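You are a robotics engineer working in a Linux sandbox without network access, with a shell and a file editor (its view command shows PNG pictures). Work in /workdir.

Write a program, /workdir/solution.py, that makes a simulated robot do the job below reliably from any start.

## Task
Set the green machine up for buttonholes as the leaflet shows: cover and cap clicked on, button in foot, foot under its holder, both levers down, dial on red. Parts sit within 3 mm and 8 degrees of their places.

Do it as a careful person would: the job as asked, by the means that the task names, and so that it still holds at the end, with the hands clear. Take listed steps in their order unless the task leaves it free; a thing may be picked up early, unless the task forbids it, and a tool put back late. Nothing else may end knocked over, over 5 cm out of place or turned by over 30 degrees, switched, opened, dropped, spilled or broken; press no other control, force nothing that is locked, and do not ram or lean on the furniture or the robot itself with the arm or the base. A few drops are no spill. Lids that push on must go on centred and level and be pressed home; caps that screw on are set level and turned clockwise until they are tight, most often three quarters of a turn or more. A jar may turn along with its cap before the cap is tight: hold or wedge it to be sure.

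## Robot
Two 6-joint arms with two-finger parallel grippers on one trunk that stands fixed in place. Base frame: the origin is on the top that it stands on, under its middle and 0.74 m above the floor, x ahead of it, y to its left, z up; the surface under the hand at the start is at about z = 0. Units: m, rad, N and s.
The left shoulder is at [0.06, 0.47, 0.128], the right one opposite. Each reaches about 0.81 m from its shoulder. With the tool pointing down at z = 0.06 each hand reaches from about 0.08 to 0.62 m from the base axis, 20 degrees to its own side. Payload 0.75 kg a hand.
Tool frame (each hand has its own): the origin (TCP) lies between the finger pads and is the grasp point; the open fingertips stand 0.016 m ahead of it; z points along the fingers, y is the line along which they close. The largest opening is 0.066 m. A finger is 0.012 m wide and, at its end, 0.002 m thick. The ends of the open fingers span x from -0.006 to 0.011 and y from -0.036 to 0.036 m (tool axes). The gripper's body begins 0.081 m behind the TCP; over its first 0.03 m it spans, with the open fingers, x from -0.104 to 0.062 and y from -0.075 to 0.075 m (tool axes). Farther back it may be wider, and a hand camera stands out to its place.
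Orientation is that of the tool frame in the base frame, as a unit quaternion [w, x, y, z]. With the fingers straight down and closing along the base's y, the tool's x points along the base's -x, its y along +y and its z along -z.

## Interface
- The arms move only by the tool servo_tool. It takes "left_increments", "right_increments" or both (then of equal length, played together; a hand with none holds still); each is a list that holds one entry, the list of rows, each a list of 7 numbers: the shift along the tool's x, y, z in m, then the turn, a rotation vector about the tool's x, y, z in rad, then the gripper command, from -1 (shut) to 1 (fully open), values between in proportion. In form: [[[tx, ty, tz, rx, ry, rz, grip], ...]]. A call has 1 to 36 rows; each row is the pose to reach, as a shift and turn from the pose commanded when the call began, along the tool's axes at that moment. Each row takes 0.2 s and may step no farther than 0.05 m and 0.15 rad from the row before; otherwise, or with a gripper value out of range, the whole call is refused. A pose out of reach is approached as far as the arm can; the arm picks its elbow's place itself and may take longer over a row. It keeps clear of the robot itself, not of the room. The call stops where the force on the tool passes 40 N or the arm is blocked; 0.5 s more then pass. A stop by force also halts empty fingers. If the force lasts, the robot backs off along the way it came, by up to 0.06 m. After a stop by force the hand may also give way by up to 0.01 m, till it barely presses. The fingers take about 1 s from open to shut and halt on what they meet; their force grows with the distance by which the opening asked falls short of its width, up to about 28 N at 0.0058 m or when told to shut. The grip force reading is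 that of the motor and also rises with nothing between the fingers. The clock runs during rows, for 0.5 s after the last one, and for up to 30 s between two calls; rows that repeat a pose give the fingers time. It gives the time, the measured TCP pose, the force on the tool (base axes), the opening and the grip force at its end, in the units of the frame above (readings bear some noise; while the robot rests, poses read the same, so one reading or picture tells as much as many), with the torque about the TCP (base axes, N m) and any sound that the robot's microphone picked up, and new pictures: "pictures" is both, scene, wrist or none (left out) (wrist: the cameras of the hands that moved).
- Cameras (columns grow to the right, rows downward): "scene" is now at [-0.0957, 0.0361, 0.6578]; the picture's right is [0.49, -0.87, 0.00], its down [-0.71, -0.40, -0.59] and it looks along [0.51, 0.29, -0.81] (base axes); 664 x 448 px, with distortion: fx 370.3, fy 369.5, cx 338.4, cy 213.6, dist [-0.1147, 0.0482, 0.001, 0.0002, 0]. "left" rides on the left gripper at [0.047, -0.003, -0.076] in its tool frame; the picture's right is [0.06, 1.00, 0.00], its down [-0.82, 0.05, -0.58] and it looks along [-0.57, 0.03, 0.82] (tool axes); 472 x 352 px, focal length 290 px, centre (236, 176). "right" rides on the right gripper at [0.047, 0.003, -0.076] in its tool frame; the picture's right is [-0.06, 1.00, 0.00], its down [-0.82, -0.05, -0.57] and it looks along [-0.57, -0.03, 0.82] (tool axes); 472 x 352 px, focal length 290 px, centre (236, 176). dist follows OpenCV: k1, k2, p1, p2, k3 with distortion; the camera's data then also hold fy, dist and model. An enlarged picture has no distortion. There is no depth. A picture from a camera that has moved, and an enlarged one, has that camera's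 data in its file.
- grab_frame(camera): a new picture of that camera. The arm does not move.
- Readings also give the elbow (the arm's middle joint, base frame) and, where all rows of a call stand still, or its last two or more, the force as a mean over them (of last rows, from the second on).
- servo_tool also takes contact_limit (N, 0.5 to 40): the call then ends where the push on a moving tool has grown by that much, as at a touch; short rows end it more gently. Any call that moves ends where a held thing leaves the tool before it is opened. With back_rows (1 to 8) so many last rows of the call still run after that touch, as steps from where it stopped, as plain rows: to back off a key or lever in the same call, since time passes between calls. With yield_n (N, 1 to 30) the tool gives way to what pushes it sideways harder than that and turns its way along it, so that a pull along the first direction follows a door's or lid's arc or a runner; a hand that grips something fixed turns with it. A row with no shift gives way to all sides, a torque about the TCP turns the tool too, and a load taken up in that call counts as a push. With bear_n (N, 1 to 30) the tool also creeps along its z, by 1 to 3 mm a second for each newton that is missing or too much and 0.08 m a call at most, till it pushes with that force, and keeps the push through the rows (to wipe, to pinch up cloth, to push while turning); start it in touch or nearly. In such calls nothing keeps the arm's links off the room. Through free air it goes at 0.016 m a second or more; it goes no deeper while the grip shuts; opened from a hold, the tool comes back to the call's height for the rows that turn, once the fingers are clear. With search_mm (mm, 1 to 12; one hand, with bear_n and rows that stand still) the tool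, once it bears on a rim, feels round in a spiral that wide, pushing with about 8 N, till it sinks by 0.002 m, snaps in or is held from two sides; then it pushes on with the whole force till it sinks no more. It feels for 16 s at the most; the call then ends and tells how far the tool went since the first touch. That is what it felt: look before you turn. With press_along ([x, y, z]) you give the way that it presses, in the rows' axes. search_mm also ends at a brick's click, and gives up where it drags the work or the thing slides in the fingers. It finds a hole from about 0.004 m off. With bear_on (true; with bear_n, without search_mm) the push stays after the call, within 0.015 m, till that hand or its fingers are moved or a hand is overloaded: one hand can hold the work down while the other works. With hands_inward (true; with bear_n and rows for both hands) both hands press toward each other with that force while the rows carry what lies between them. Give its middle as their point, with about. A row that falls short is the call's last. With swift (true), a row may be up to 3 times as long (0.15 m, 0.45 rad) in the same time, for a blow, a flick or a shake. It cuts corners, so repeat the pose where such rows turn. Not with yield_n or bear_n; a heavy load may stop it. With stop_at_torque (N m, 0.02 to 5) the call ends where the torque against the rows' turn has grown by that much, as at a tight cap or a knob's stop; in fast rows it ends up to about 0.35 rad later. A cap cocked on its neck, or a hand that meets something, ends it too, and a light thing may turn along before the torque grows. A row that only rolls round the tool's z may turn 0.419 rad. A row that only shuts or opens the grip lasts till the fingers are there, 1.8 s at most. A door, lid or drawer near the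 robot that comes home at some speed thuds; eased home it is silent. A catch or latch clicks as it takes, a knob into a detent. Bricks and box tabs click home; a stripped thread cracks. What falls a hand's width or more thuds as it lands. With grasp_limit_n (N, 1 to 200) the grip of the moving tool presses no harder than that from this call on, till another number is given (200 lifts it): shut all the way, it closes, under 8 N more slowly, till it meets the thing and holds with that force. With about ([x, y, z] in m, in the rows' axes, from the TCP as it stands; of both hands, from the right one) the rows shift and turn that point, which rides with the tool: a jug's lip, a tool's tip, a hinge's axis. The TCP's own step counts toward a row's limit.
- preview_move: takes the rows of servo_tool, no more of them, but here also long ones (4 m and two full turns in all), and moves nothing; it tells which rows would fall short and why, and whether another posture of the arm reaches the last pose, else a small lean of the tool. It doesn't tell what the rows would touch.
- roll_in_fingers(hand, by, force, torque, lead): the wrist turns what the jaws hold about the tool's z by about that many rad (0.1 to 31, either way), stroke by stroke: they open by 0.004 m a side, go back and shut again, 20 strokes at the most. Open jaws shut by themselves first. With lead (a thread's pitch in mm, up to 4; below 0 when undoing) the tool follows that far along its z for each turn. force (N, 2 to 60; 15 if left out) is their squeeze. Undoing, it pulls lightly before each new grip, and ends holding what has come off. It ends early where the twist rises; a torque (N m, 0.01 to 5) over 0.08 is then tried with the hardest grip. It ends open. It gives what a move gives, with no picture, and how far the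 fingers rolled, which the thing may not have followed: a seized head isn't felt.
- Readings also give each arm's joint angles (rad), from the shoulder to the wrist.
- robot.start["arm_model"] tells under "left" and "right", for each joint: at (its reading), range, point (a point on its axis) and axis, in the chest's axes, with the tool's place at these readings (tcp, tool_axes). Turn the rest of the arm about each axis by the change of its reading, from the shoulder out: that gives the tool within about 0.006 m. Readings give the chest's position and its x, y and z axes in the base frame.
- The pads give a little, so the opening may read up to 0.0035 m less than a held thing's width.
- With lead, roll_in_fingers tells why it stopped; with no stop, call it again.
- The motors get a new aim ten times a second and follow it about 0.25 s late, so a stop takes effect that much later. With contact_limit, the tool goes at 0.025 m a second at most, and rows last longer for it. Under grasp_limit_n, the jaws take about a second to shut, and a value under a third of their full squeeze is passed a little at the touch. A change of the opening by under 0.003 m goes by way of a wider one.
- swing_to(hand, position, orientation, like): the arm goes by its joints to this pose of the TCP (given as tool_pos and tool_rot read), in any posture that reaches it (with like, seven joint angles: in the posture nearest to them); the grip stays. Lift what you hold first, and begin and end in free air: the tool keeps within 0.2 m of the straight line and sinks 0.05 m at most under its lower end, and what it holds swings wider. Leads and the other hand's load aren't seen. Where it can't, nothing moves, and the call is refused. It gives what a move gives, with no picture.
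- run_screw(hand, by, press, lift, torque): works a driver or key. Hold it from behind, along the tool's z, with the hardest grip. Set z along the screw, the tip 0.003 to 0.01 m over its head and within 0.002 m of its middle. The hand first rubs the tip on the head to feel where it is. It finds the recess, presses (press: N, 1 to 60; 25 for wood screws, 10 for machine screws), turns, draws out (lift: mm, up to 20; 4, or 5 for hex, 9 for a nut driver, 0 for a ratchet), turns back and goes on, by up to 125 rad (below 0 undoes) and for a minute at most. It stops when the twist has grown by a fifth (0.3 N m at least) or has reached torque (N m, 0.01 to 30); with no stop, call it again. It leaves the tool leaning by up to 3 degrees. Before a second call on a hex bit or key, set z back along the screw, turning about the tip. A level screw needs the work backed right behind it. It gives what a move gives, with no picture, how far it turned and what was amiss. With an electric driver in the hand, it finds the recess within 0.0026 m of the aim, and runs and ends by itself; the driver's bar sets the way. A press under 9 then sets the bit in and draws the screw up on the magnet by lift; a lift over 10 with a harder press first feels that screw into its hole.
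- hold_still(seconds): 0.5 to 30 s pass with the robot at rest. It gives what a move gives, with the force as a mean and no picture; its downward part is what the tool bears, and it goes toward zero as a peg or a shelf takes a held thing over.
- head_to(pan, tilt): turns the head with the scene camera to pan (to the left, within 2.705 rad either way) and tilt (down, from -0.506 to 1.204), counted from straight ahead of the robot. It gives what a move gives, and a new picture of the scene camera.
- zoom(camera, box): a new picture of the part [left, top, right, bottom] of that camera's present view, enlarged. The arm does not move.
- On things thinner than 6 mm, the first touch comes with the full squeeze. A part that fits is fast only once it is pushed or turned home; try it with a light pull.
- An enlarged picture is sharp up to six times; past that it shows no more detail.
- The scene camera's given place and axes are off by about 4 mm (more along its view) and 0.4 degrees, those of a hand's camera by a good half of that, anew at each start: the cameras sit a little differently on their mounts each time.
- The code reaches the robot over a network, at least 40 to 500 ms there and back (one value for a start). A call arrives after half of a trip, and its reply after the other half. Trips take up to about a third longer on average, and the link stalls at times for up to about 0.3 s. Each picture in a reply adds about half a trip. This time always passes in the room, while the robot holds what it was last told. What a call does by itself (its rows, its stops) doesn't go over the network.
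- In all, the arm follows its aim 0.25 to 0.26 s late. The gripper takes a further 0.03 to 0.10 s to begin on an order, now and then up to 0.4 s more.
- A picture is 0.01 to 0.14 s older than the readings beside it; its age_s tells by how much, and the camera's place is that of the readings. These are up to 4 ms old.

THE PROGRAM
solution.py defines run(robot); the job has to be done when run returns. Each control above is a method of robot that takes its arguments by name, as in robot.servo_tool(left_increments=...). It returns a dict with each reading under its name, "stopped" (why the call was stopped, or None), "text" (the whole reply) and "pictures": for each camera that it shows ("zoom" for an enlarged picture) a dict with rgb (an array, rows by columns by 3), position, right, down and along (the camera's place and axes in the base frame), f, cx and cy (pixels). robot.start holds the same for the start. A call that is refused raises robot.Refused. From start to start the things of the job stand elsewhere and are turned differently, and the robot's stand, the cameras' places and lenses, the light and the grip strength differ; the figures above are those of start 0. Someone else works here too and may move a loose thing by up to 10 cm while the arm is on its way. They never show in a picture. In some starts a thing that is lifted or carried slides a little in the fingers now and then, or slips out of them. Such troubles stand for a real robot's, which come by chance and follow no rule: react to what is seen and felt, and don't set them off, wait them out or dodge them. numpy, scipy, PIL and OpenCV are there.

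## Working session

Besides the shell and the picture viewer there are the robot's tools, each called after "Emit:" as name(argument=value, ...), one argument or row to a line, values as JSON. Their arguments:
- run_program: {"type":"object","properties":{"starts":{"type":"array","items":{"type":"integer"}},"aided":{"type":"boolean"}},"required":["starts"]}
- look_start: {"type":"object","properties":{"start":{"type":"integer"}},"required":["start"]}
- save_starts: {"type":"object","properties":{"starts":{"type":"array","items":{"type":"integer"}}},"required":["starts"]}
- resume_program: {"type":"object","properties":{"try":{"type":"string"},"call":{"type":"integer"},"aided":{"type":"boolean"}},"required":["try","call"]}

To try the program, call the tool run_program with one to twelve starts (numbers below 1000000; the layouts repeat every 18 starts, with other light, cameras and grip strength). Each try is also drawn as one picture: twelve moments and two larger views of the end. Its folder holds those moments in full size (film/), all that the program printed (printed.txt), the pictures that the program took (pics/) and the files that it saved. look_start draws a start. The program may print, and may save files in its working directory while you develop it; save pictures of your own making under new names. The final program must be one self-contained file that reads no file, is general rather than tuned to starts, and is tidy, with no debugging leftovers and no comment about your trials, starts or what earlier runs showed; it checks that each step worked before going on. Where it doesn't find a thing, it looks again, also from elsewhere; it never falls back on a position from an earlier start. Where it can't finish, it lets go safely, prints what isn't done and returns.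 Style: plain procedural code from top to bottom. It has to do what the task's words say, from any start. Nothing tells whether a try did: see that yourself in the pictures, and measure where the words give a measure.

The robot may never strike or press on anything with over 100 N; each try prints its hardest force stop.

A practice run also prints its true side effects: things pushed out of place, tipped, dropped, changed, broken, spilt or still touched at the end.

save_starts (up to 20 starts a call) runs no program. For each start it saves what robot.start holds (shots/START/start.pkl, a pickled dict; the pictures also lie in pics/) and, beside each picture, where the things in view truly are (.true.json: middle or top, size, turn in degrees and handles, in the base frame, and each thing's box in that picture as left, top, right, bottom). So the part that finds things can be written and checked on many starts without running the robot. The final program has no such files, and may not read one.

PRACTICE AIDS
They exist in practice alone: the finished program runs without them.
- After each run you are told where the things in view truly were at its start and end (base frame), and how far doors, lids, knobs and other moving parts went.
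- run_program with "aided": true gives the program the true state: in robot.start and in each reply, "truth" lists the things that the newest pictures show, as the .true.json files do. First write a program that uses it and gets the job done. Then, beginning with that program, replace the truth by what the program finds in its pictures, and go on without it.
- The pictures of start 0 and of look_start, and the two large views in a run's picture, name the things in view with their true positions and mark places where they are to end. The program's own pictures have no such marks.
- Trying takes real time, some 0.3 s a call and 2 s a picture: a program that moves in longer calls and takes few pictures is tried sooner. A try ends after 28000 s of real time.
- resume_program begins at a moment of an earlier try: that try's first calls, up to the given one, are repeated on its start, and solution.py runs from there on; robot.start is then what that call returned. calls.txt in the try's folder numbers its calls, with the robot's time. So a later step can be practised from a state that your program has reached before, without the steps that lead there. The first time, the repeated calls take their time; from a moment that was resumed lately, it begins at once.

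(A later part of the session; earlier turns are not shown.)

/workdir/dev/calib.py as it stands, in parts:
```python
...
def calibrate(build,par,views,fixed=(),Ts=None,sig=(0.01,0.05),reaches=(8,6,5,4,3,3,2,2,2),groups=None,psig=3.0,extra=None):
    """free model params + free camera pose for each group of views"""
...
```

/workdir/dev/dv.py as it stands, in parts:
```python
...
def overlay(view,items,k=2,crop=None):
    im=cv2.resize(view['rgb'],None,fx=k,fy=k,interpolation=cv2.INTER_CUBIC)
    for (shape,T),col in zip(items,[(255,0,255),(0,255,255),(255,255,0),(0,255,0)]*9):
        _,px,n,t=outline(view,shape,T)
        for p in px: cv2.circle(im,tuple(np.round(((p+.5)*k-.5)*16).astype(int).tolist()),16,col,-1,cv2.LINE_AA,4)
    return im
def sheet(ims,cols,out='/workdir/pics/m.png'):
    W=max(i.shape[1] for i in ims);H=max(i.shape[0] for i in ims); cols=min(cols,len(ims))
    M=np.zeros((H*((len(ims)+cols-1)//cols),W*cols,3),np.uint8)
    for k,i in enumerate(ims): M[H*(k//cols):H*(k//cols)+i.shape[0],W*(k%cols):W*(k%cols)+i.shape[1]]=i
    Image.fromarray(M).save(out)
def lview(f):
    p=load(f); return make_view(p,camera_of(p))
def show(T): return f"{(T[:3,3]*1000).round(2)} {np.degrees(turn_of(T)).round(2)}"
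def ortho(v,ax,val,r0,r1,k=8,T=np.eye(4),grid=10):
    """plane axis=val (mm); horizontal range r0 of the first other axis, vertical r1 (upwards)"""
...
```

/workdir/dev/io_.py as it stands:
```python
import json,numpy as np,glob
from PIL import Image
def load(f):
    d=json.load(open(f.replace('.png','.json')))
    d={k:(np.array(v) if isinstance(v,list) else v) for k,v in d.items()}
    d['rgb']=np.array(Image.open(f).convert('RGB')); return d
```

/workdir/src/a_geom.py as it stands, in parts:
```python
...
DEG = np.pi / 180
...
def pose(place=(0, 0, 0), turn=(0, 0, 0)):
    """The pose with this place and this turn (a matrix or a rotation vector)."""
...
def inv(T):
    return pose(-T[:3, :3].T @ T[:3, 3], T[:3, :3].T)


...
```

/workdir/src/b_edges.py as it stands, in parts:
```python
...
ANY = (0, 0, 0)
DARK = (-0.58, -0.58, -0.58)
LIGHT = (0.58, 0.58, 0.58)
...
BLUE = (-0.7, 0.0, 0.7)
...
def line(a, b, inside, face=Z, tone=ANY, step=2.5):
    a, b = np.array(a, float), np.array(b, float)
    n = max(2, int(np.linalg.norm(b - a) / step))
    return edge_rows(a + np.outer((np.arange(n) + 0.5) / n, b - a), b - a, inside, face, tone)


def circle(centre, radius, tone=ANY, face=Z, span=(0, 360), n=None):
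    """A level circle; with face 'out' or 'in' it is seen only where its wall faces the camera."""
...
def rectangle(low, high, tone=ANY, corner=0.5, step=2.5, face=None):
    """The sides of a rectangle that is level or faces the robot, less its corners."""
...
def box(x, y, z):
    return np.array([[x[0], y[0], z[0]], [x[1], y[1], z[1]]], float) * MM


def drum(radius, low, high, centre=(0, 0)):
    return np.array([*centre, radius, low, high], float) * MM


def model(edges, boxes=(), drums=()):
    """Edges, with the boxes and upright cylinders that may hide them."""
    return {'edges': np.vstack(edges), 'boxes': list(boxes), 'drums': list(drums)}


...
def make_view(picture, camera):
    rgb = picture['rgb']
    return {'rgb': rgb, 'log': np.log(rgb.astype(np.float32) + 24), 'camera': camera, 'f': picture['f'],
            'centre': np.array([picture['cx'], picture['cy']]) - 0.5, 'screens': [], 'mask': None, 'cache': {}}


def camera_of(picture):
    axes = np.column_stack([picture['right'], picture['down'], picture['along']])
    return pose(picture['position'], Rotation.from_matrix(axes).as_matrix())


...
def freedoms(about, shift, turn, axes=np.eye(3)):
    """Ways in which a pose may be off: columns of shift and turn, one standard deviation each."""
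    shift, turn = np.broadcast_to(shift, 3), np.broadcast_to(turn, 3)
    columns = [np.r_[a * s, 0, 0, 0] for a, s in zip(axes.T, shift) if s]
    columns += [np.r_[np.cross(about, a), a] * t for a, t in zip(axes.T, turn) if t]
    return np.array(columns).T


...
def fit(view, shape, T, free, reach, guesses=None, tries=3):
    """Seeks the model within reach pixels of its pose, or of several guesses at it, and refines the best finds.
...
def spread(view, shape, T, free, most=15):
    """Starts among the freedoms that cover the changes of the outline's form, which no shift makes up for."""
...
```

View /workdir/pics/m.png

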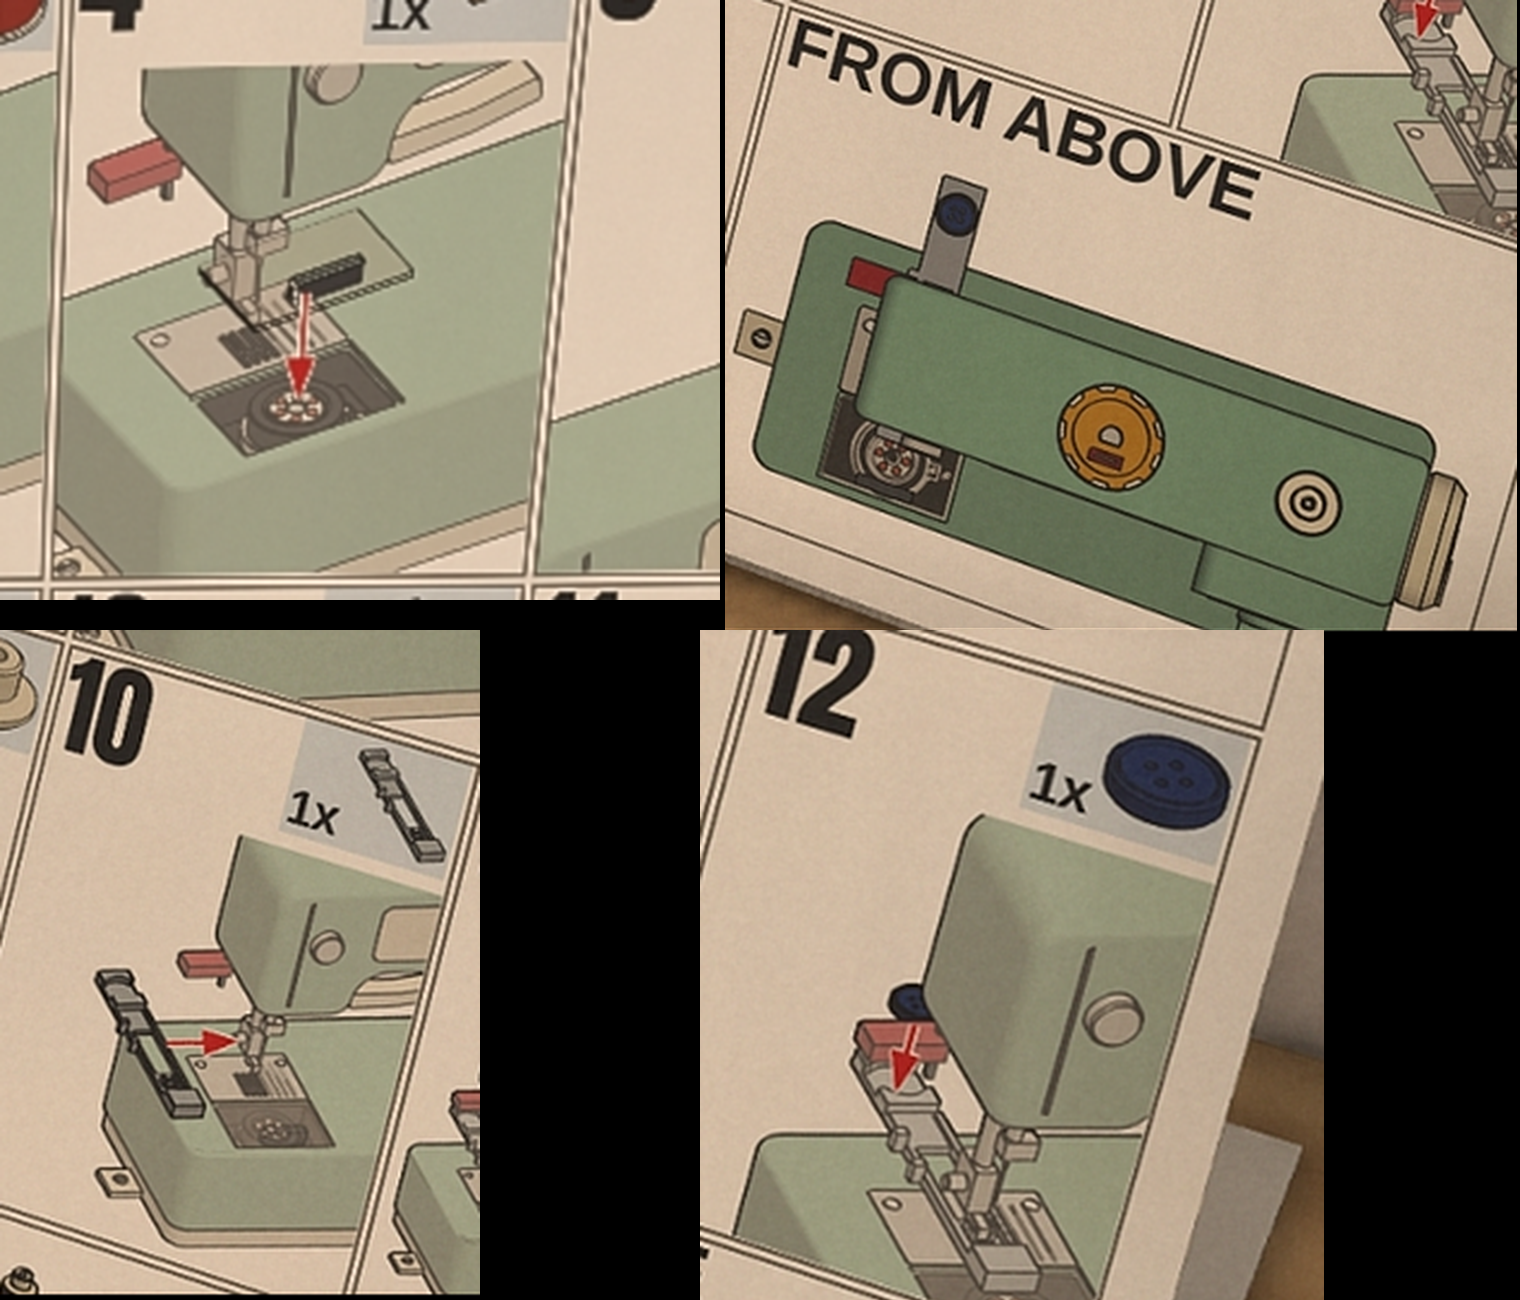

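```bash
cd /workdir/dev; python3 - <<'E'
from dv import *
L=pickle.load(open('../runs/008_start4/log.pkl','rb'))
for i,e in enumerate(L): print(i,e['tag'],len(e.get('pics',[])), e.get('truth') if i and 'foot' in e['tag'] else '')
print(L[0]['truth'])
ims=[L[i]['pics'][0]['rgb'] for i in (19,20,21)]+[load(f'../runs/{n}_zoom.png')['rgb'] for n in ('005_start5/pics/003','005_start5/pics/006','004_start1/pics/022')]
sheet([cv2.resize(i,None,fx=1.4,fy=1.4,interpolation=cv2.INTER_CUBIC) for i in ims],3)
E
```

```text
0 tiles 5 
1 black bobbin basket 1 
2 black bobbin basket 1 
3 black bobbin basket 1 
4 silk reel 1 
5 silk reel 1 
6 silk reel 1 
7 long spool spindle 1 
8 long spool spindle 1 
9 long spool spindle 1 
10 yellow buttonhole cam 1 
11 yellow buttonhole cam 1 
12 yellow buttonhole cam 1 
13 red felt washer 1 
14 red felt washer 1 
15 red felt washer 1 
16 coat button 1 
17 coat button 1 
18 coat button 1 
19 grey sliding foot 1 {'name': 'grey sliding foot', 'centre': [0.301, 0.239, 0.005], 'size': [0.026, 0.131, 0.009], 'yaw': 29.0, 'tilt': 0, 'foot_top_z': [0.0, 0.009]}
20 grey sliding foot 1 {'name': 'grey sliding foot', 'centre': [0.301, 0.239, 0.005], 'size': [0.026, 0.131, 0.009], 'yaw': 29.0, 'tilt': 0, 'foot_top_z': [0.0, 0.009]}
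21 grey sliding foot 1 {'name': 'grey sliding foot', 'centre': [0.301, 0.239, 0.005], 'size': [0.026, 0.131, 0.009], 'yaw': 29.0, 'tilt': 0, 'foot_top_z': [0.0, 0.009]}
22 plastic bobbin 1 
23 plastic bobbin 1 
24 plastic bobbin 1 
25 reel cap 1 
26 reel cap 1 
27 reel cap 1 
28 smoked well cover 1 
29 smoked well cover 1 
30 smoked well cover 1 
{'black bobbin basket': {'name': 'black bobbin basket', 'centre': [0.351, 0.389, 0.007], 'size': [0.04, 0.035, 0.014], 'yaw': 94.0, 'tilt': 0, 'foot_top_z': [0.0, 0.014]}, 'plastic bobbin': {'name': 'plastic bobbin', 'centre': [0.208, 0.095, 0.006], 'size': [0.02, 0.02, 0.012], 'yaw': 12.0, 'tilt': 0, 'foot_top_z': [0.0, 0.012]}, 'yellow buttonhole cam': {'name': 'yellow buttonhole cam', 'centre': [0.421, 0.472, 0.008], 'size': [0.048, 0.048, 0.015], 'yaw': -145.0, 'tilt': 0, 'foot_top_z': [0.0, 0.015]}, 'long spool spindle': {'name': 'long spool spindle', 'centre': [0.201, 0.527, 0.045], 'size': [0.026, 0.026, 0.09], 'yaw': 4.0, 'tilt': 0, 'foot_top_z': [0.0, 0.09]}, 'red felt washer': {'name': 'red felt washer', 'centre': [0.448, 0.299, 0.016], 'size': [0.028, 0.028, 0.004], 'yaw': -100.0, 'tilt': 0, 'foot_top_z': [0.014, 0.018]}, 'silk reel': {'name': 'silk reel', 'centre': [0.338, 0.496, 0.027], 'size': [0.03, 0.03, 0.054], 'yaw': -87.0, 'tilt': 0, 'foot_top_z': [0.0, 0.054]}, 'grey sliding foot': {'name': 'grey sliding foot', 'centre': [0.301, 0.239, 0.005], 'size': [0.026, 0.131, 0.009], 'yaw': 29.0, 'tilt': 0, 'foot_top_z': [0.0, 0.009]}, 'coat button': {'name': 'coat button', 'centre': [0.437, 0.238, 0.017], 'size': [0.02, 0.02, 0.005], 'yaw': -100.0, 'tilt': 0, 'foot_top_z': [0.014, 0.019]}, 'smoked well cover': {'name': 'smoked well cover', 'centre': [0.08, 0.176, 0.006], 'size': [0.065, 0.043, 0.011], 'yaw': 14.0, 'tilt':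 0, 'foot_top_z': [0.0, 0.011]}, 'reel cap': {'name': 'reel cap', 'centre': [0.162, 0.249, 0.008], 'size': [0.028, 0.028, 0.015], 'yaw': -55.0, 'tilt': 0, 'foot_top_z': [0.0, 0.015]}, 'spare machine foot holder': {'name': 'spare machine foot holder', 'centre': [0.403, 0.082, 0.114], 'moves': 'slides', 'axis': [0.0, 0.0, -1.0], 'now': 0.0, 'shut_open': [0.0, 0.009]}, 'green pattern dial': {'name': 'green pattern dial', 'centre': [0.335, -0.112, 0.156], 'handles': [[0.33, -0.112, 0.156]], 'moves': 'turns', 'axis': [1.0, 0.0, 0.0], 'pivot': [0.342, -0.112, 0.156], 'now': -60.0, 'shut_open': [-60.0, 60.0]}, 'small parts rest': {'name': 'small parts rest', 'centre': [0.448, 0.299, 0.01], 'size': [0.18, 0.044, 0.02], 'yaw': -100.0, 'tilt': 0, 'foot_top_z': [0.0, 0.02]}, 'cream lifter lever': {'name': 'cream lifter lever', 'centre': [0.376, 0.012, 0.153], 'handles': [[0.376, -0.009, 0.155]], 'moves': 'turns', 'axis': [1.0, 0.0, 0.0], 'pivot': [0.376, 0.037, 0.151], 'now': 0.0, 'shut_open': [0.0, 55.0]}, 'buttonhole leaflet': {'name': 'buttonhole leaflet', 'centre': [0.621, 0.362, 0.133], 'size': [0.42, 0.193, 0.265], 'yaw': -90.0, 'tilt': 0, 'foot_top_z': [0.0, 0.265]}, 'red trip lever': {'name': 'red trip lever', 'centre': [0.433, 0.107, 0.132], 'handles': [[0.433, 0.116, 0.13]], 'moves': 'slides', 'axis': [0.0, 0.0, -1.0], 'now': 0.0, 'shut_open': [0.0, 0.036]}}
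```

View /workdir/pics/m.png

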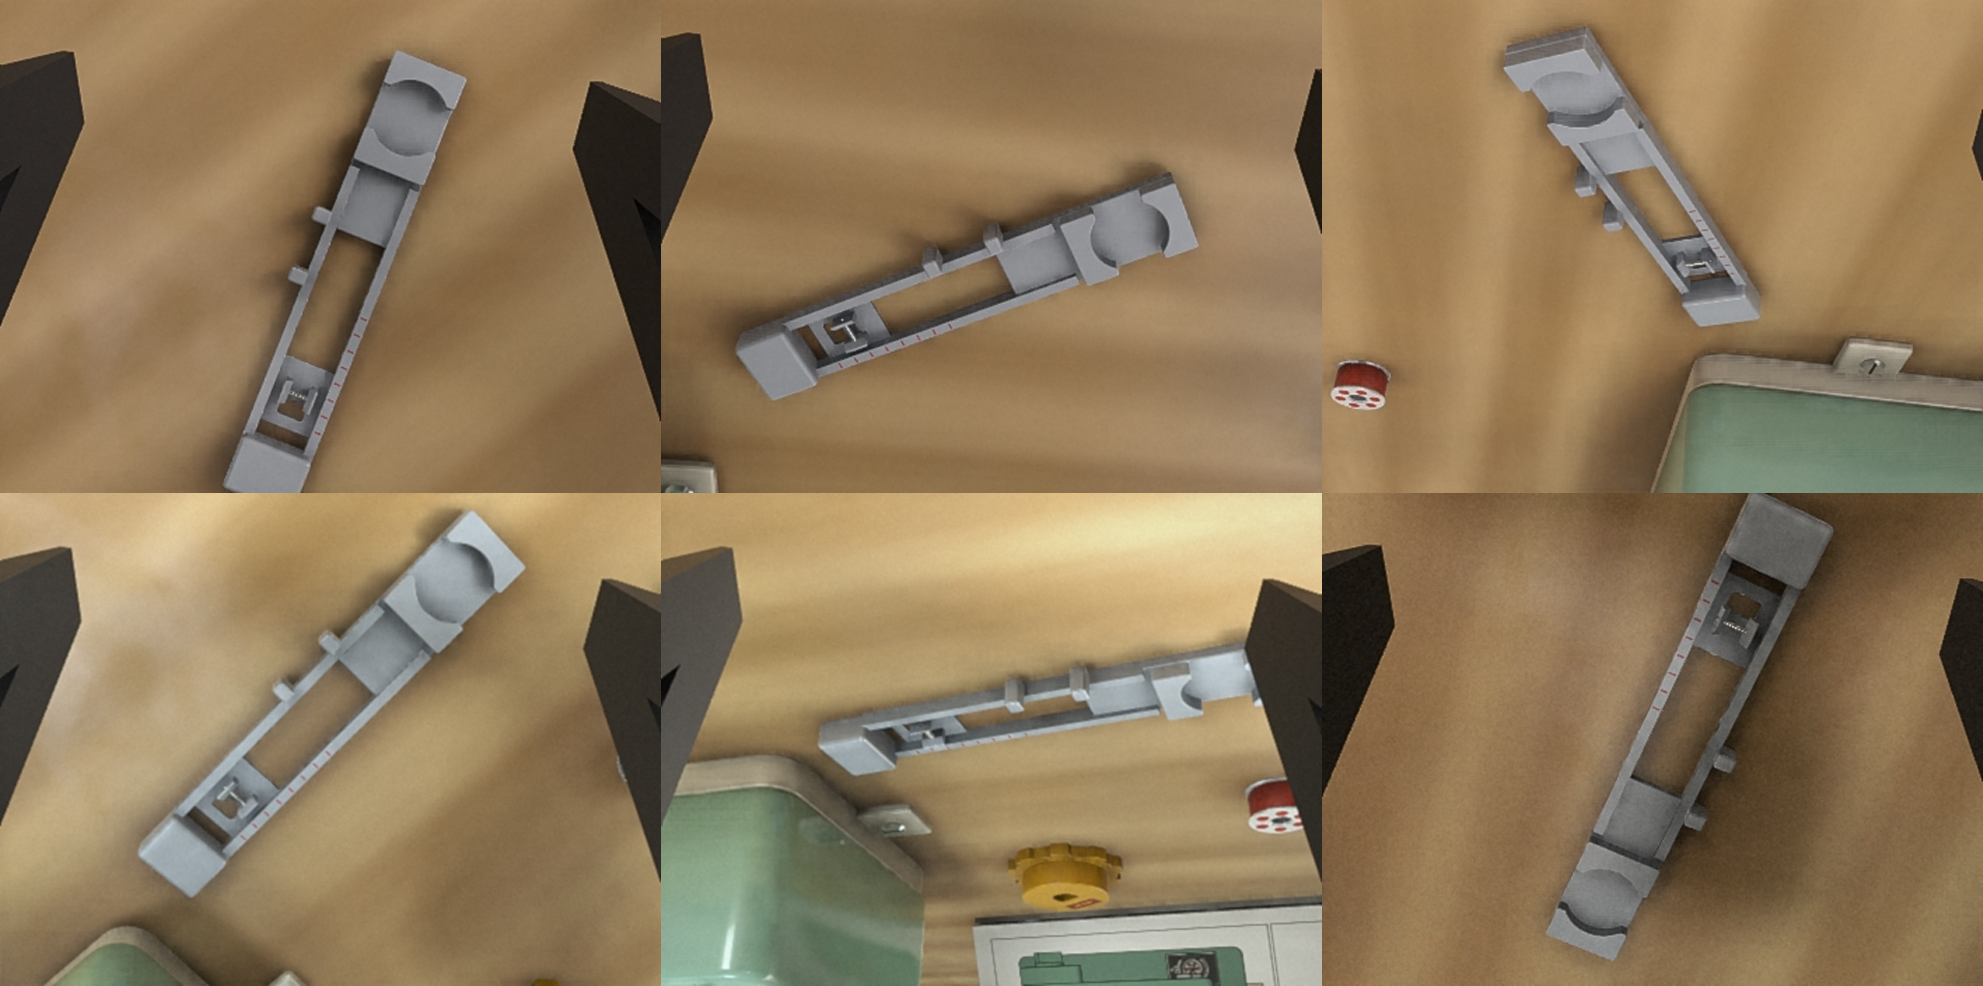

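```bash
cd /workdir/dev; cat > foot.py <<'E'
from calib import *
def O(p): return type('o',(),p)
L=pickle.load(open('../runs/008_start4/log.pkl','rb'))
def rough():
    return model([rectangle((-10.5,-65.5,9),(10.5,-48,9),ANY,1.5),line((10.5,-48,0),(10.5,65,0),-X,X),line((-10.5,-48,0),(-10.5,65,0),X,-X),
     line((10.5,-48,4),(10.5,30,4),-X,Z),line((-10.5,-48,4),(-10.5,30,4),X,Z),line((-10.5,65.5,7),(10.5,65.5,7),-Y),line((-7.5,-45,4),(-7.5,10,4),X,Z),line((7.5,-45,4),(7.5,10,4),-X,Z),line((-7.5,14,2),(7.5,14,2),-Y,Z)])
if __name__=='__main__':
  t=L[19]['truth']; T=pose([*t['centre'][:2],0],Z*t['yaw']*DEG)@pose([0.002,0,0])
  ims=[]
  for i in (19,20,21):
    p=L[i]['pics'][0]; v=make_view(p,camera_of(p)); fr=freedoms(T[:3,3],(0.01,0.01,0.003),(0.01,0.01,0.04))
    F,m,_=fit(v,rough(),T,fr,110,spread(v,rough(),T,fr),8); print(m,show(inv(T)@F))
    ims.append(ortho(v,2,4,(-72,72),(-20,20),12,F@pose(turn=Z*90*DEG)))
  sheet(ims,1)
E
python3 foot.py
```

```text
0.9391682347679597 [ 3.63 -9.   -0.78] [-0.1  -0.09 -2.06]
0.7031150073934298 [  4.35 -13.1    5.74] [-0.16 -0.27 -1.17]
0.8095784102292413 [-0.43 10.72 -9.92] [-0.06 -0.7  -0.78]
```

View /workdir/pics/m.png

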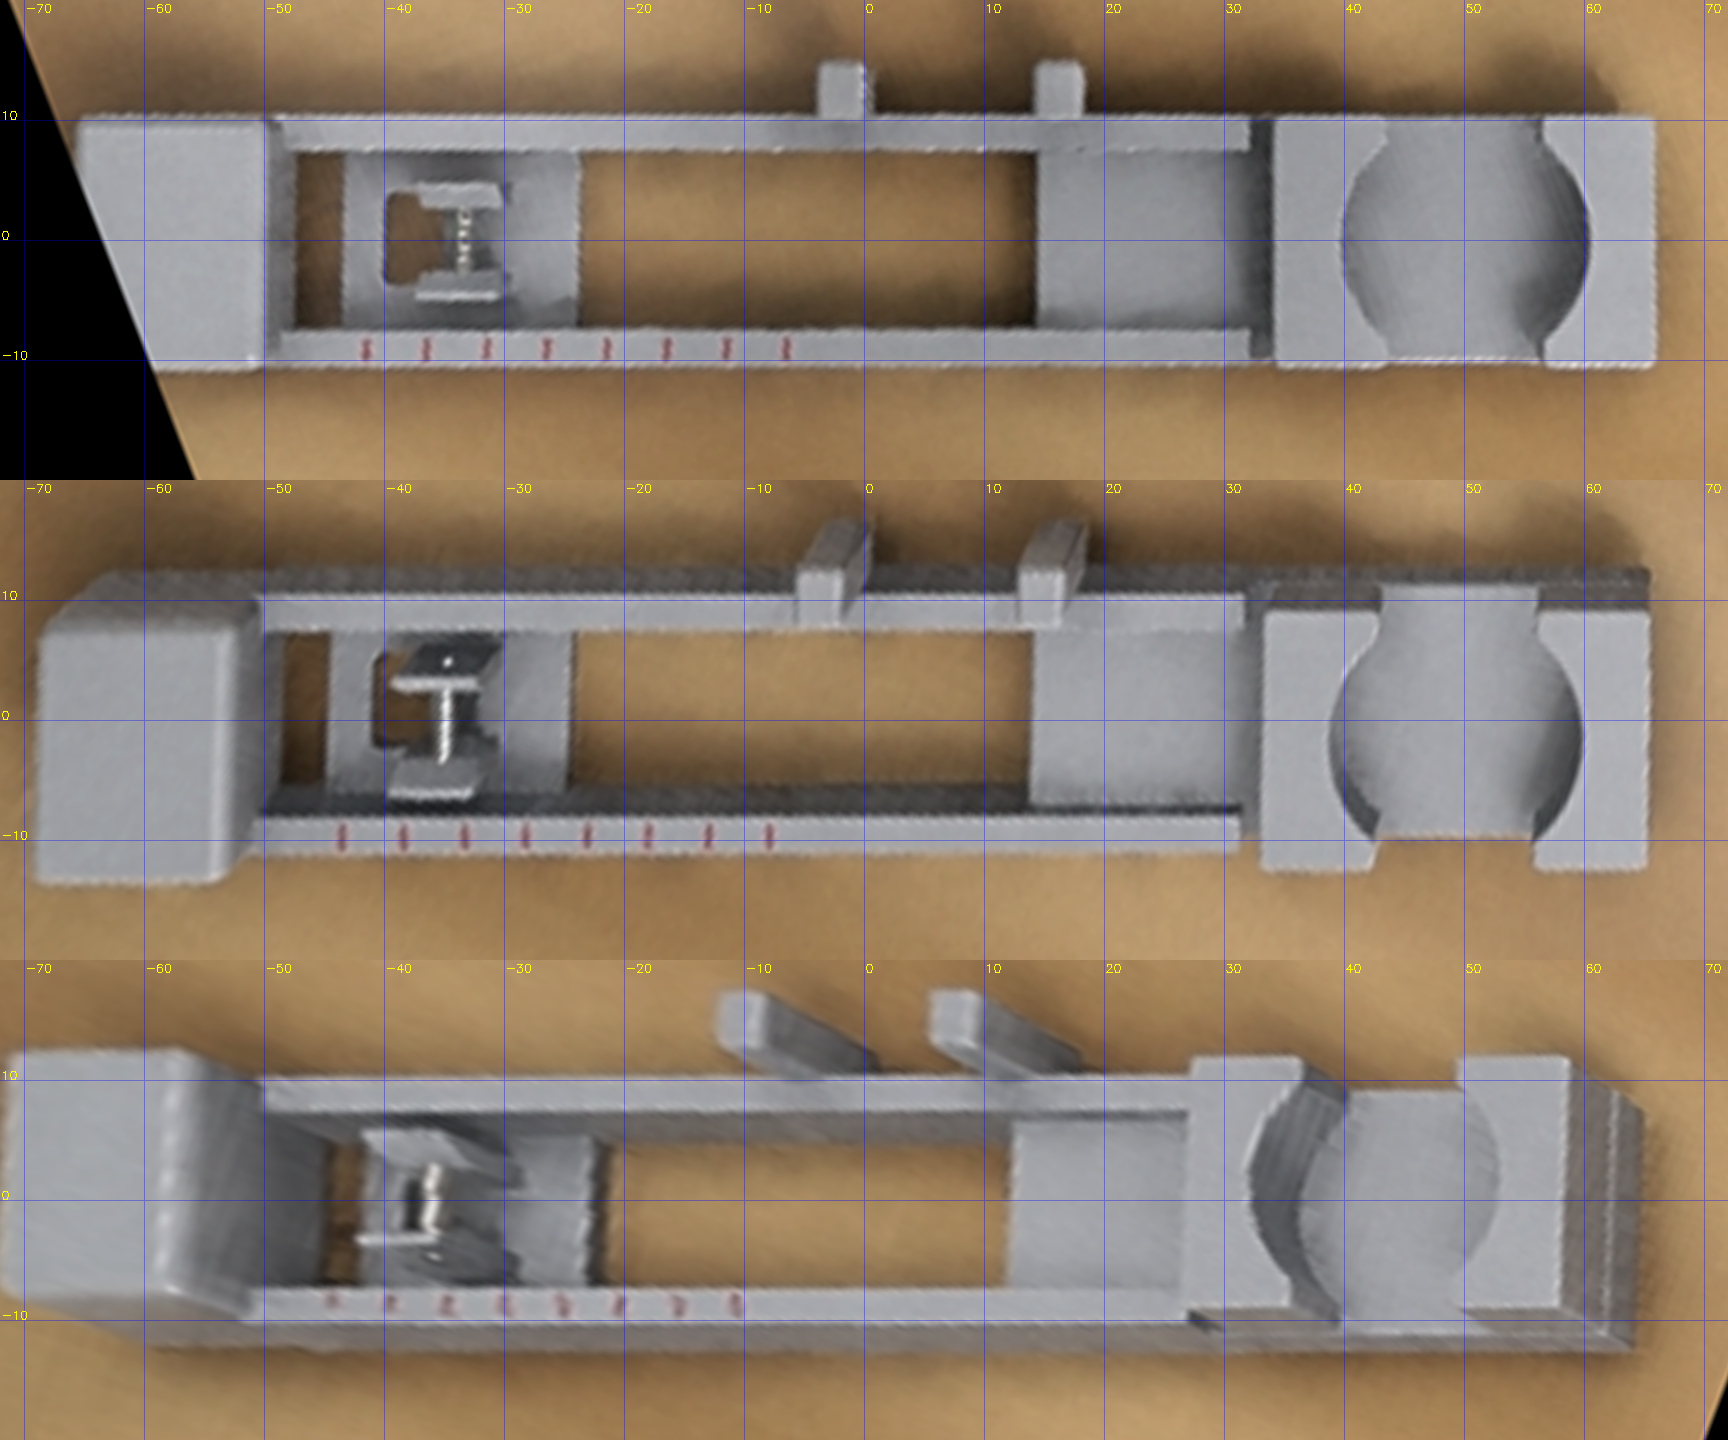

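```bash
cd /workdir/dev; cat > foot2.py <<'E'
from calib import *
def O(p): return type('o',(),p)
L=pickle.load(open('../runs/008_start4/log.pkl','rb'))
GREY=(-0.45,0.1,0.88)
def foot(p):
    g=O(p); E=[rectangle((g.b0,-g.w,9),(g.b1,g.w,9),ANY,1.5)]
    for s in (1,-1):
        E+=[line((-63,s*g.w,0),(64,s*g.w,0),-s*Y,s*Y,ANY,4),line((-46,s*g.w,g.zr),(g.xr-1,s*g.w,g.zr),-s*Y,Z,ANY,4),line((-46,s*g.wi,g.zr),(g.xr-1,s*g.wi,g.zr),s*Y,Z,ANY,4),
            line((-22,s*g.wi,0),(13,s*g.wi,0),s*Y,-s*Y,ANY,4),
            line((g.j0,s*g.w,g.zj),(42,s*g.w,g.zj),-s*Y),line((57,s*g.w,g.zj),(g.j1,s*g.w,g.zj),-s*Y),
            line((g.c0,s*g.cy,g.cz),(g.c1,s*g.cy,g.cz),-s*Y,Z,ANY,1.5),line((44,s*g.w,g.zp),(55,s*g.w,g.zp),-s*Y)]
    E+=[line((g.j1,-10,g.zj),(g.j1,10,g.zj),-X),line((g.j0,-10,g.zj),(g.j0,10,g.zj),X),line((g.j1,-10,0),(g.j1,10,0),-X,X),line((g.b0,-10,0),(g.b0,10,0),X,-X),
        circle((g.tx,0,g.zj),g.tr,ANY,Z,(-48,48)),circle((g.tx,0,g.zj),g.tr,ANY,Z,(132,228)),
        line((g.p0,-7,g.zp),(g.p0,7,g.zp),X),line((g.q1,-7,g.zq),(g.q1,7,g.zq),-X),line((g.q0,-7,g.zq),(g.q0,7,g.zq),X),
        line((g.nx-g.nr,-2.5,g.nz),(g.nx-g.nr,2.5,g.nz),X,Z,LIGHT,1),line((g.nx+g.nr,-2.5,g.nz),(g.nx+g.nr,2.5,g.nz),-X,Z,LIGHT,1)]
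    E+=[rectangle((x-g.tw,g.w,g.tz),(x+g.tw,g.ty,g.tz),ANY,.5,1.5) for x in (g.t0,g.t1)]
    return model(E,[box((-64.5,-49),(-10,10),(0,8.5)),box((-49,32),(7.8,10.1),(0,4)),box((-49,32),(-10.1,-7.8),(0,4)),box((34.5,39),(-10,10),(0,6.5)),box((61,65),(-10,10),(0,6.5)),box((15,65),(-10,10),(0,2.3))])
par=dict(b0=-65,b1=-49,w=10.4,wi=7.5,zr=4.3,xr=32,j0=34,j1=65.5,zj=7,zp=2.8,tx=50,tr=10.4,p0=14.3,q0=-43,q1=-23.7,zq=1.3,c0=-37,c1=-30,cy=4.5,cz=7,nx=-33,nr=.7,nz=5.5,t0=-1.5,t1=16.3,tw=2,ty=15,tz=9)
if __name__=='__main__':
  t=L[19]['truth']; T=pose([*t['centre'][:2],0],Z*(t['yaw']+90)*DEG)@pose([0,-0.002,0])
  vs=[];Ts=[]
  for i in (19,20,21):
    p=L[i]['pics'][0]; vs.append(make_view(p,camera_of(p))); Ts.append(T)
  for n in ('003','006','008'):
    vs.append(lview(f'../runs/005_start5/pics/{n}_zoom.png'))
    t=[t for t in json.load(open('../shots/5/pics/000_scene.true.json'))['things'] if 'sliding' in t['name']][0] if 0 else None
    Ts.append(None)
  import glob
  tr=json.load(open(glob.glob('../shots/5/pics/*scene.true.json')[0])); tr=tr if isinstance(tr,list) else tr['things']
  t=[t for t in tr if 'sliding' in t['name']][0]
  Ts=[x if x is not None else pose([*t['centre'][:2],0],Z*(t['yaw']+90)*DEG)@pose([0,-0.002,0]) for x in Ts]
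  for v,T in zip(vs,Ts):
    fr=freedoms(v['camera'][:3,3],0.006,0.03)
    F,m,_=fit(v,foot(par),T,fr,110,spread(v,foot(par),T,fr),8); print(m,show(inv(T)@F)); v['camera']=T@inv(F)@v['camera']
  par=calibrate(foot,par,vs,Ts=Ts,sig=(0.004,0.02),psig=1.0,reaches=(5,4,3,3,2,2,2),fixed=('j1','b0'))
  sheet([overlay(v,[(foot(par),T)],1.4) for v,T in zip(vs,Ts)],3)
E
python3 foot2.py
```

```text
0.8221555235591831 [-9.06 -3.7  -1.24] [-1.    1.06 -2.19]
0.8146849234801744 [-13.34  -3.53   7.22] [-2.18  1.02 -1.57]
0.8484631793069783 [  6.94   0.98 -11.16] [-1.19 -1.64 -1.8 ]
0.7014083633909337 [ 3.89  5.26 -3.15] [ 0.72 -1.04  0.71]
0.7074337000233654 [13.15 -7.88 -8.07] [ 0.23 -2.17  2.39]
0.7324054757004353 [-3.91 -3.02  5.85] [0.93 1.28 0.52]
median resid 0.2
b1=-49.12, w=10.53, wi=7.47, zr=4.45, xr=32.00(±1.0), j0=33.59, zj=6.76, zp=2.89, tx=49.54, tr=10.42, p0=13.66, q0=-42.16(±0.3), q1=-23.60(±0.5), zq=1.09, c0=-37.00(±1.0), c1=-30.00(±1.0), cy=4.96, cz=6.16, nx=-34.10, nr=0.69, nz=4.98, t0=-2.03, t1=15.93, tw=2.02, ty=14.99, tz=8.96
```

View /workdir/pics/m.png

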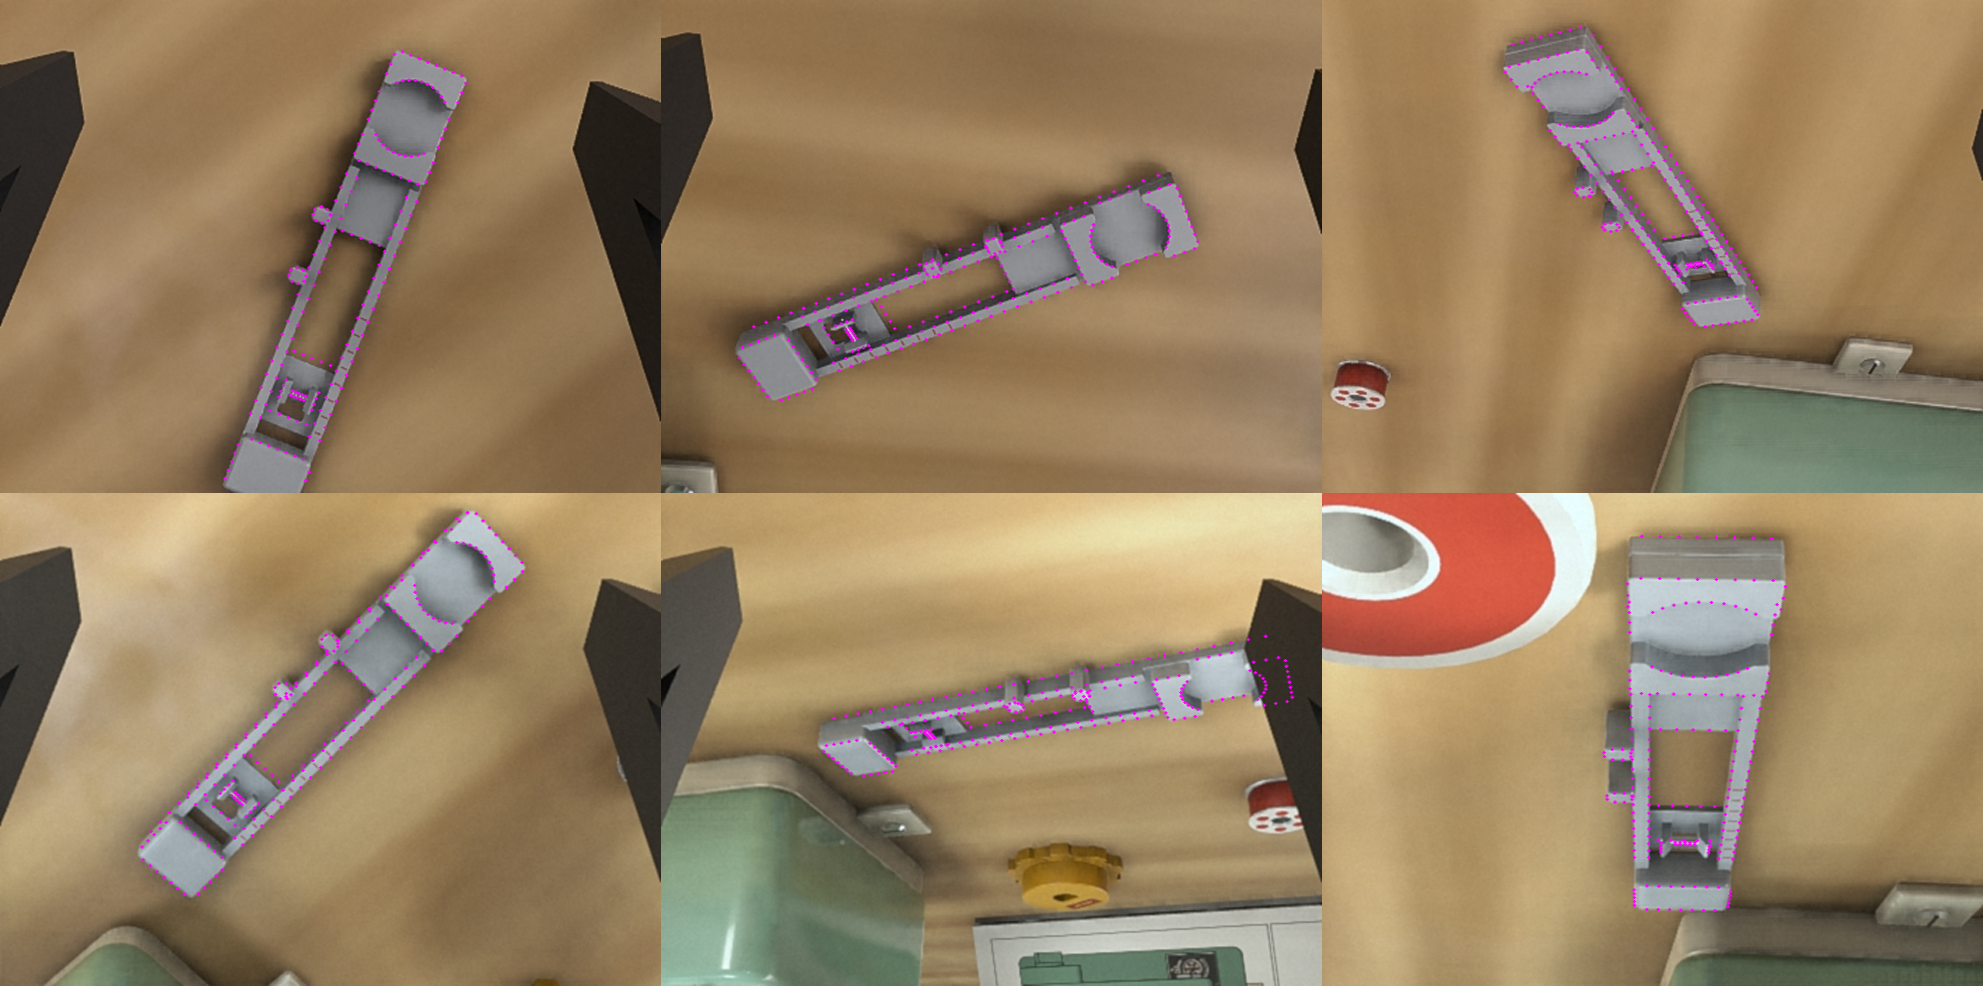

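```bash
cd /workdir/dev
python3 - <<'E'
from dv import *
L=pickle.load(open('../runs/008_start4/log.pkl','rb'))
ims=[L[i]['pics'][0]['rgb'] for i in (6,10,11,12,13,14,15,16,17,18)]+[load(f'../runs/{n}_zoom.png')['rgb'] for n in ('004_start1/pics/010','004_start1/pics/012')]
sheet(ims,4)
E
```

```text
(no output)
```

View /workdir/pics/m.png

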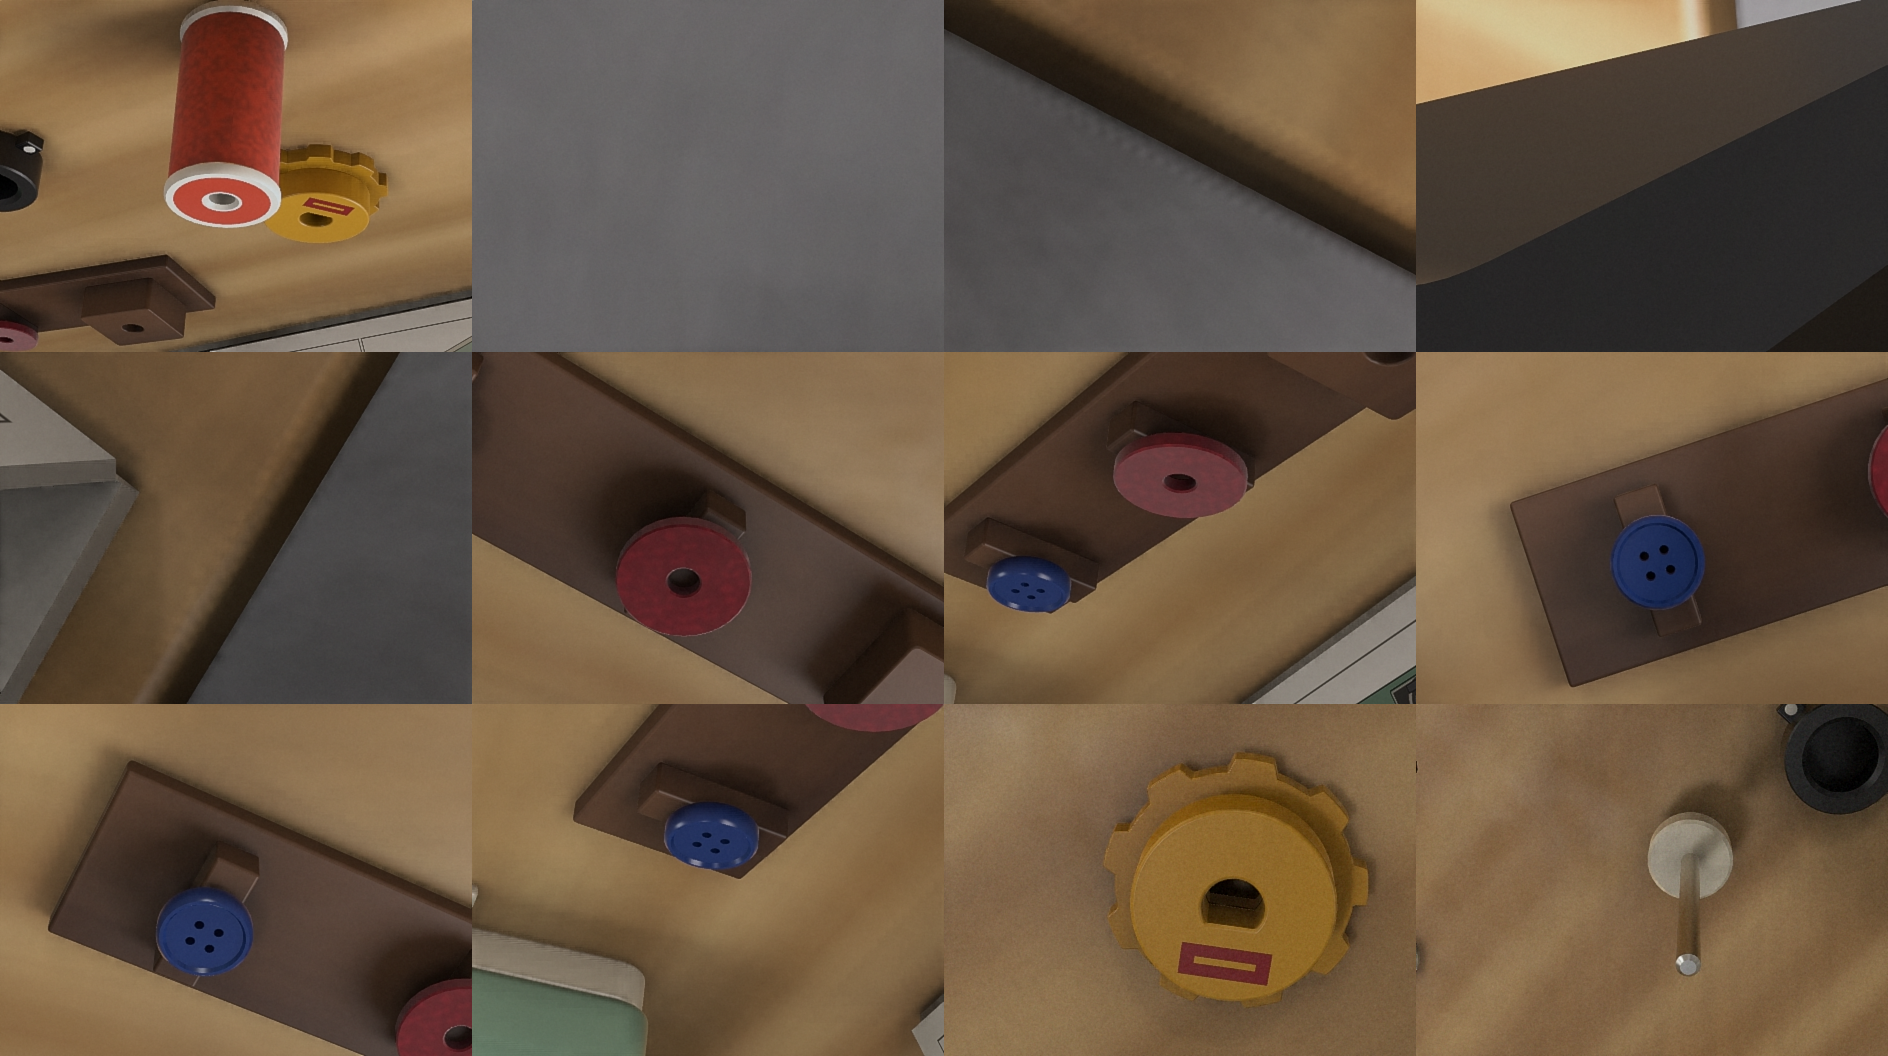

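```bash
cd /workdir/dev; cat > cam2.py <<'E'
from calib import *
def O(p): return type('o',(),p)
L=pickle.load(open('../runs/008_start4/log.pkl','rb'))
def truth(s,n):
    tr=json.load(open(glob.glob(f'../shots/{s}/pics/*scene.true.json')[0])); tr=tr if isinstance(tr,list) else tr['things']
    return [t for t in tr if n in t['name']][0]
def TP(t,z=0): return pose([*t['centre'][:2],z],Z*(t['yaw']+90)*DEG)
LAB=(-0.2,-0.8,0.55)
def cam(p):
    g=O(p); return model([circle((0,0,15),g.r),circle((0,0,15),g.ri,DARK,span=(-130,130)),line((-g.f,-3.5,15),(-g.f,3.5,15),X,Z,DARK,1),rectangle((-g.x1,-g.ly,15),(-g.x0,g.ly,15),LAB,0.3,1.5),rectangle((-g.x1+g.lw,-g.ly+g.lw,15),(-g.x0-g.lw,g.ly-g.lw,15),tuple(-np.array(LAB)),0.1,1.5),circle((0,0,g.zb),g.r,ANY,'out')]
      +[circle((0,0,g.zb),g.rt,ANY,span=(a-6,a+6),n=4) for a in g.a*6+np.arange(10)*36]+[circle((0,0,g.zb),g.rb,ANY,span=(a+11,a+25),n=3) for a in g.a*6+np.arange(10)*36]+[circle((0,0,0),g.rt,ANY,'out',span=(a-6,a+6),n=3) for a in g.a*6+np.arange(10)*36],drums=[drum(17.5,0,14.5)])
par=dict(r=18,ri=5.6,f=3.8,x0=7.5,x1=13.5,ly=8,lw=2.3,zb=5,rt=24,rb=21.5,a=0)
def rest(p):
    g=O(p); E=[rectangle((-22,-90,g.t),(22,90,g.t),ANY,2,5),rectangle((-g.bx,g.y0,20),(g.bx,g.y1,20),ANY,1),circle((0,g.hy,20),g.hr,DARK)]
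    for y in (0,g.cy): E+=[rectangle((-g.cx,y-g.cw,14),(g.cx,y+g.cw,14),ANY,.5,2)]
    E+=[circle((0,0,18),14),circle((0,g.cy,18),10,BLUE)]
    return model(E,drums=[drum(13.8,14,17.5),drum(9.8,14,17.5,(0,g.cy))])
rp=dict(t=4,bx=14,y0=48,y1=76,hy=62,hr=4,cx=17,cw=4.5,cy=-62)
if __name__=='__main__':
  p=L[6]['pics'][0]
  vs=[make_view(p,camera_of(p)),lview('../runs/004_start1/pics/010_zoom.png'),lview('../runs/005_start5/pics/006_zoom.png')]
  Ts=[TP(truth(s,'cam')) for s in (4,1,5)]
  for v,T in zip(vs,Ts):
    fr=freedoms(v['camera'][:3,3],0.006,0.03)
    F,m,_=fit(v,cam(par),T,fr,130,spread(v,cam(par),T,fr),8); print(m,show(inv(T)@F)); v['camera']=T@inv(F)@v['camera']
  par=calibrate(cam,par,vs,Ts=Ts,sig=(0.004,0.02),psig=1.0,reaches=(9,7,5,4,3,3,2,2,2),fixed=('rt',))
  ims=[overlay(v,[(cam(par),T)],1.3) for v,T in zip(vs,Ts)]
  vs=[make_view(L[i]['pics'][0],camera_of(L[i]['pics'][0])) for i in (6,14,15,16,17,18)]; T=TP(truth(4,'rest'))
  for v in vs:
    fr=freedoms(v['camera'][:3,3],0.006,0.03)
    F,m,_=fit(v,rest(rp),T,fr,130,spread(v,rest(rp),T,fr),8); print(m,show(inv(T)@F)); v['camera']=T@inv(F)@v['camera']
  rp=calibrate(rest,rp,vs,Ts=[T]*6,sig=(0.004,0.02),psig=2.0,reaches=(9,7,5,4,3,3,2,2,2))
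  ims+=[overlay(v,[(rest(rp),T)],1.3) for v in vs]
  sheet(ims,3)
E
python3 cam2.py
```

```text
0.5590604461103085 [ -7.69  -6.86 -18.99] [ 0.37  3.57 -1.35]
0.5886434183600203 [ 0.63 -9.24  4.06] [-1.53  0.01  1.57]
0.3211365350173962 [-9.15 -7.76 -0.28] [-0.3   0.37  1.42]
median resid 0.63
r=17.67, ri=5.36, f=3.33, x0=7.65, x1=13.59, ly=7.94, lw=2.28, zb=5.57, rb=21.59, a=-0.00(±1.0)
0.4755820867320154 [-17.12  -0.55 -30.27] [ 2.25  2.6  -1.47]
0.5889085621203684 [ 7.14 -2.4   9.  ] [ 0.96 -0.63 -1.57]
0.4675079377942253 [ -2.38   3.57 -10.57] [ 2.46 -1.36 -1.37]
0.8196270769531496 [ 8.56 -1.77 -6.97] [-0.39 -1.8  -0.83]
0.5519439022207936 [14.21 -2.38  6.16] [ 0.83 -2.55 -1.51]
0.4972771551488146 [-1.49  3.71 -7.05] [ 1.41 -0.26 -0.56]
median resid 0.37
t=5.65, bx=14.68(±0.3), y0=47.13, y1=74.27(±0.4), hy=63.06(±0.5), hr=4.46(±0.4), cx=16.16, cw=4.45, cy=-62.29
```

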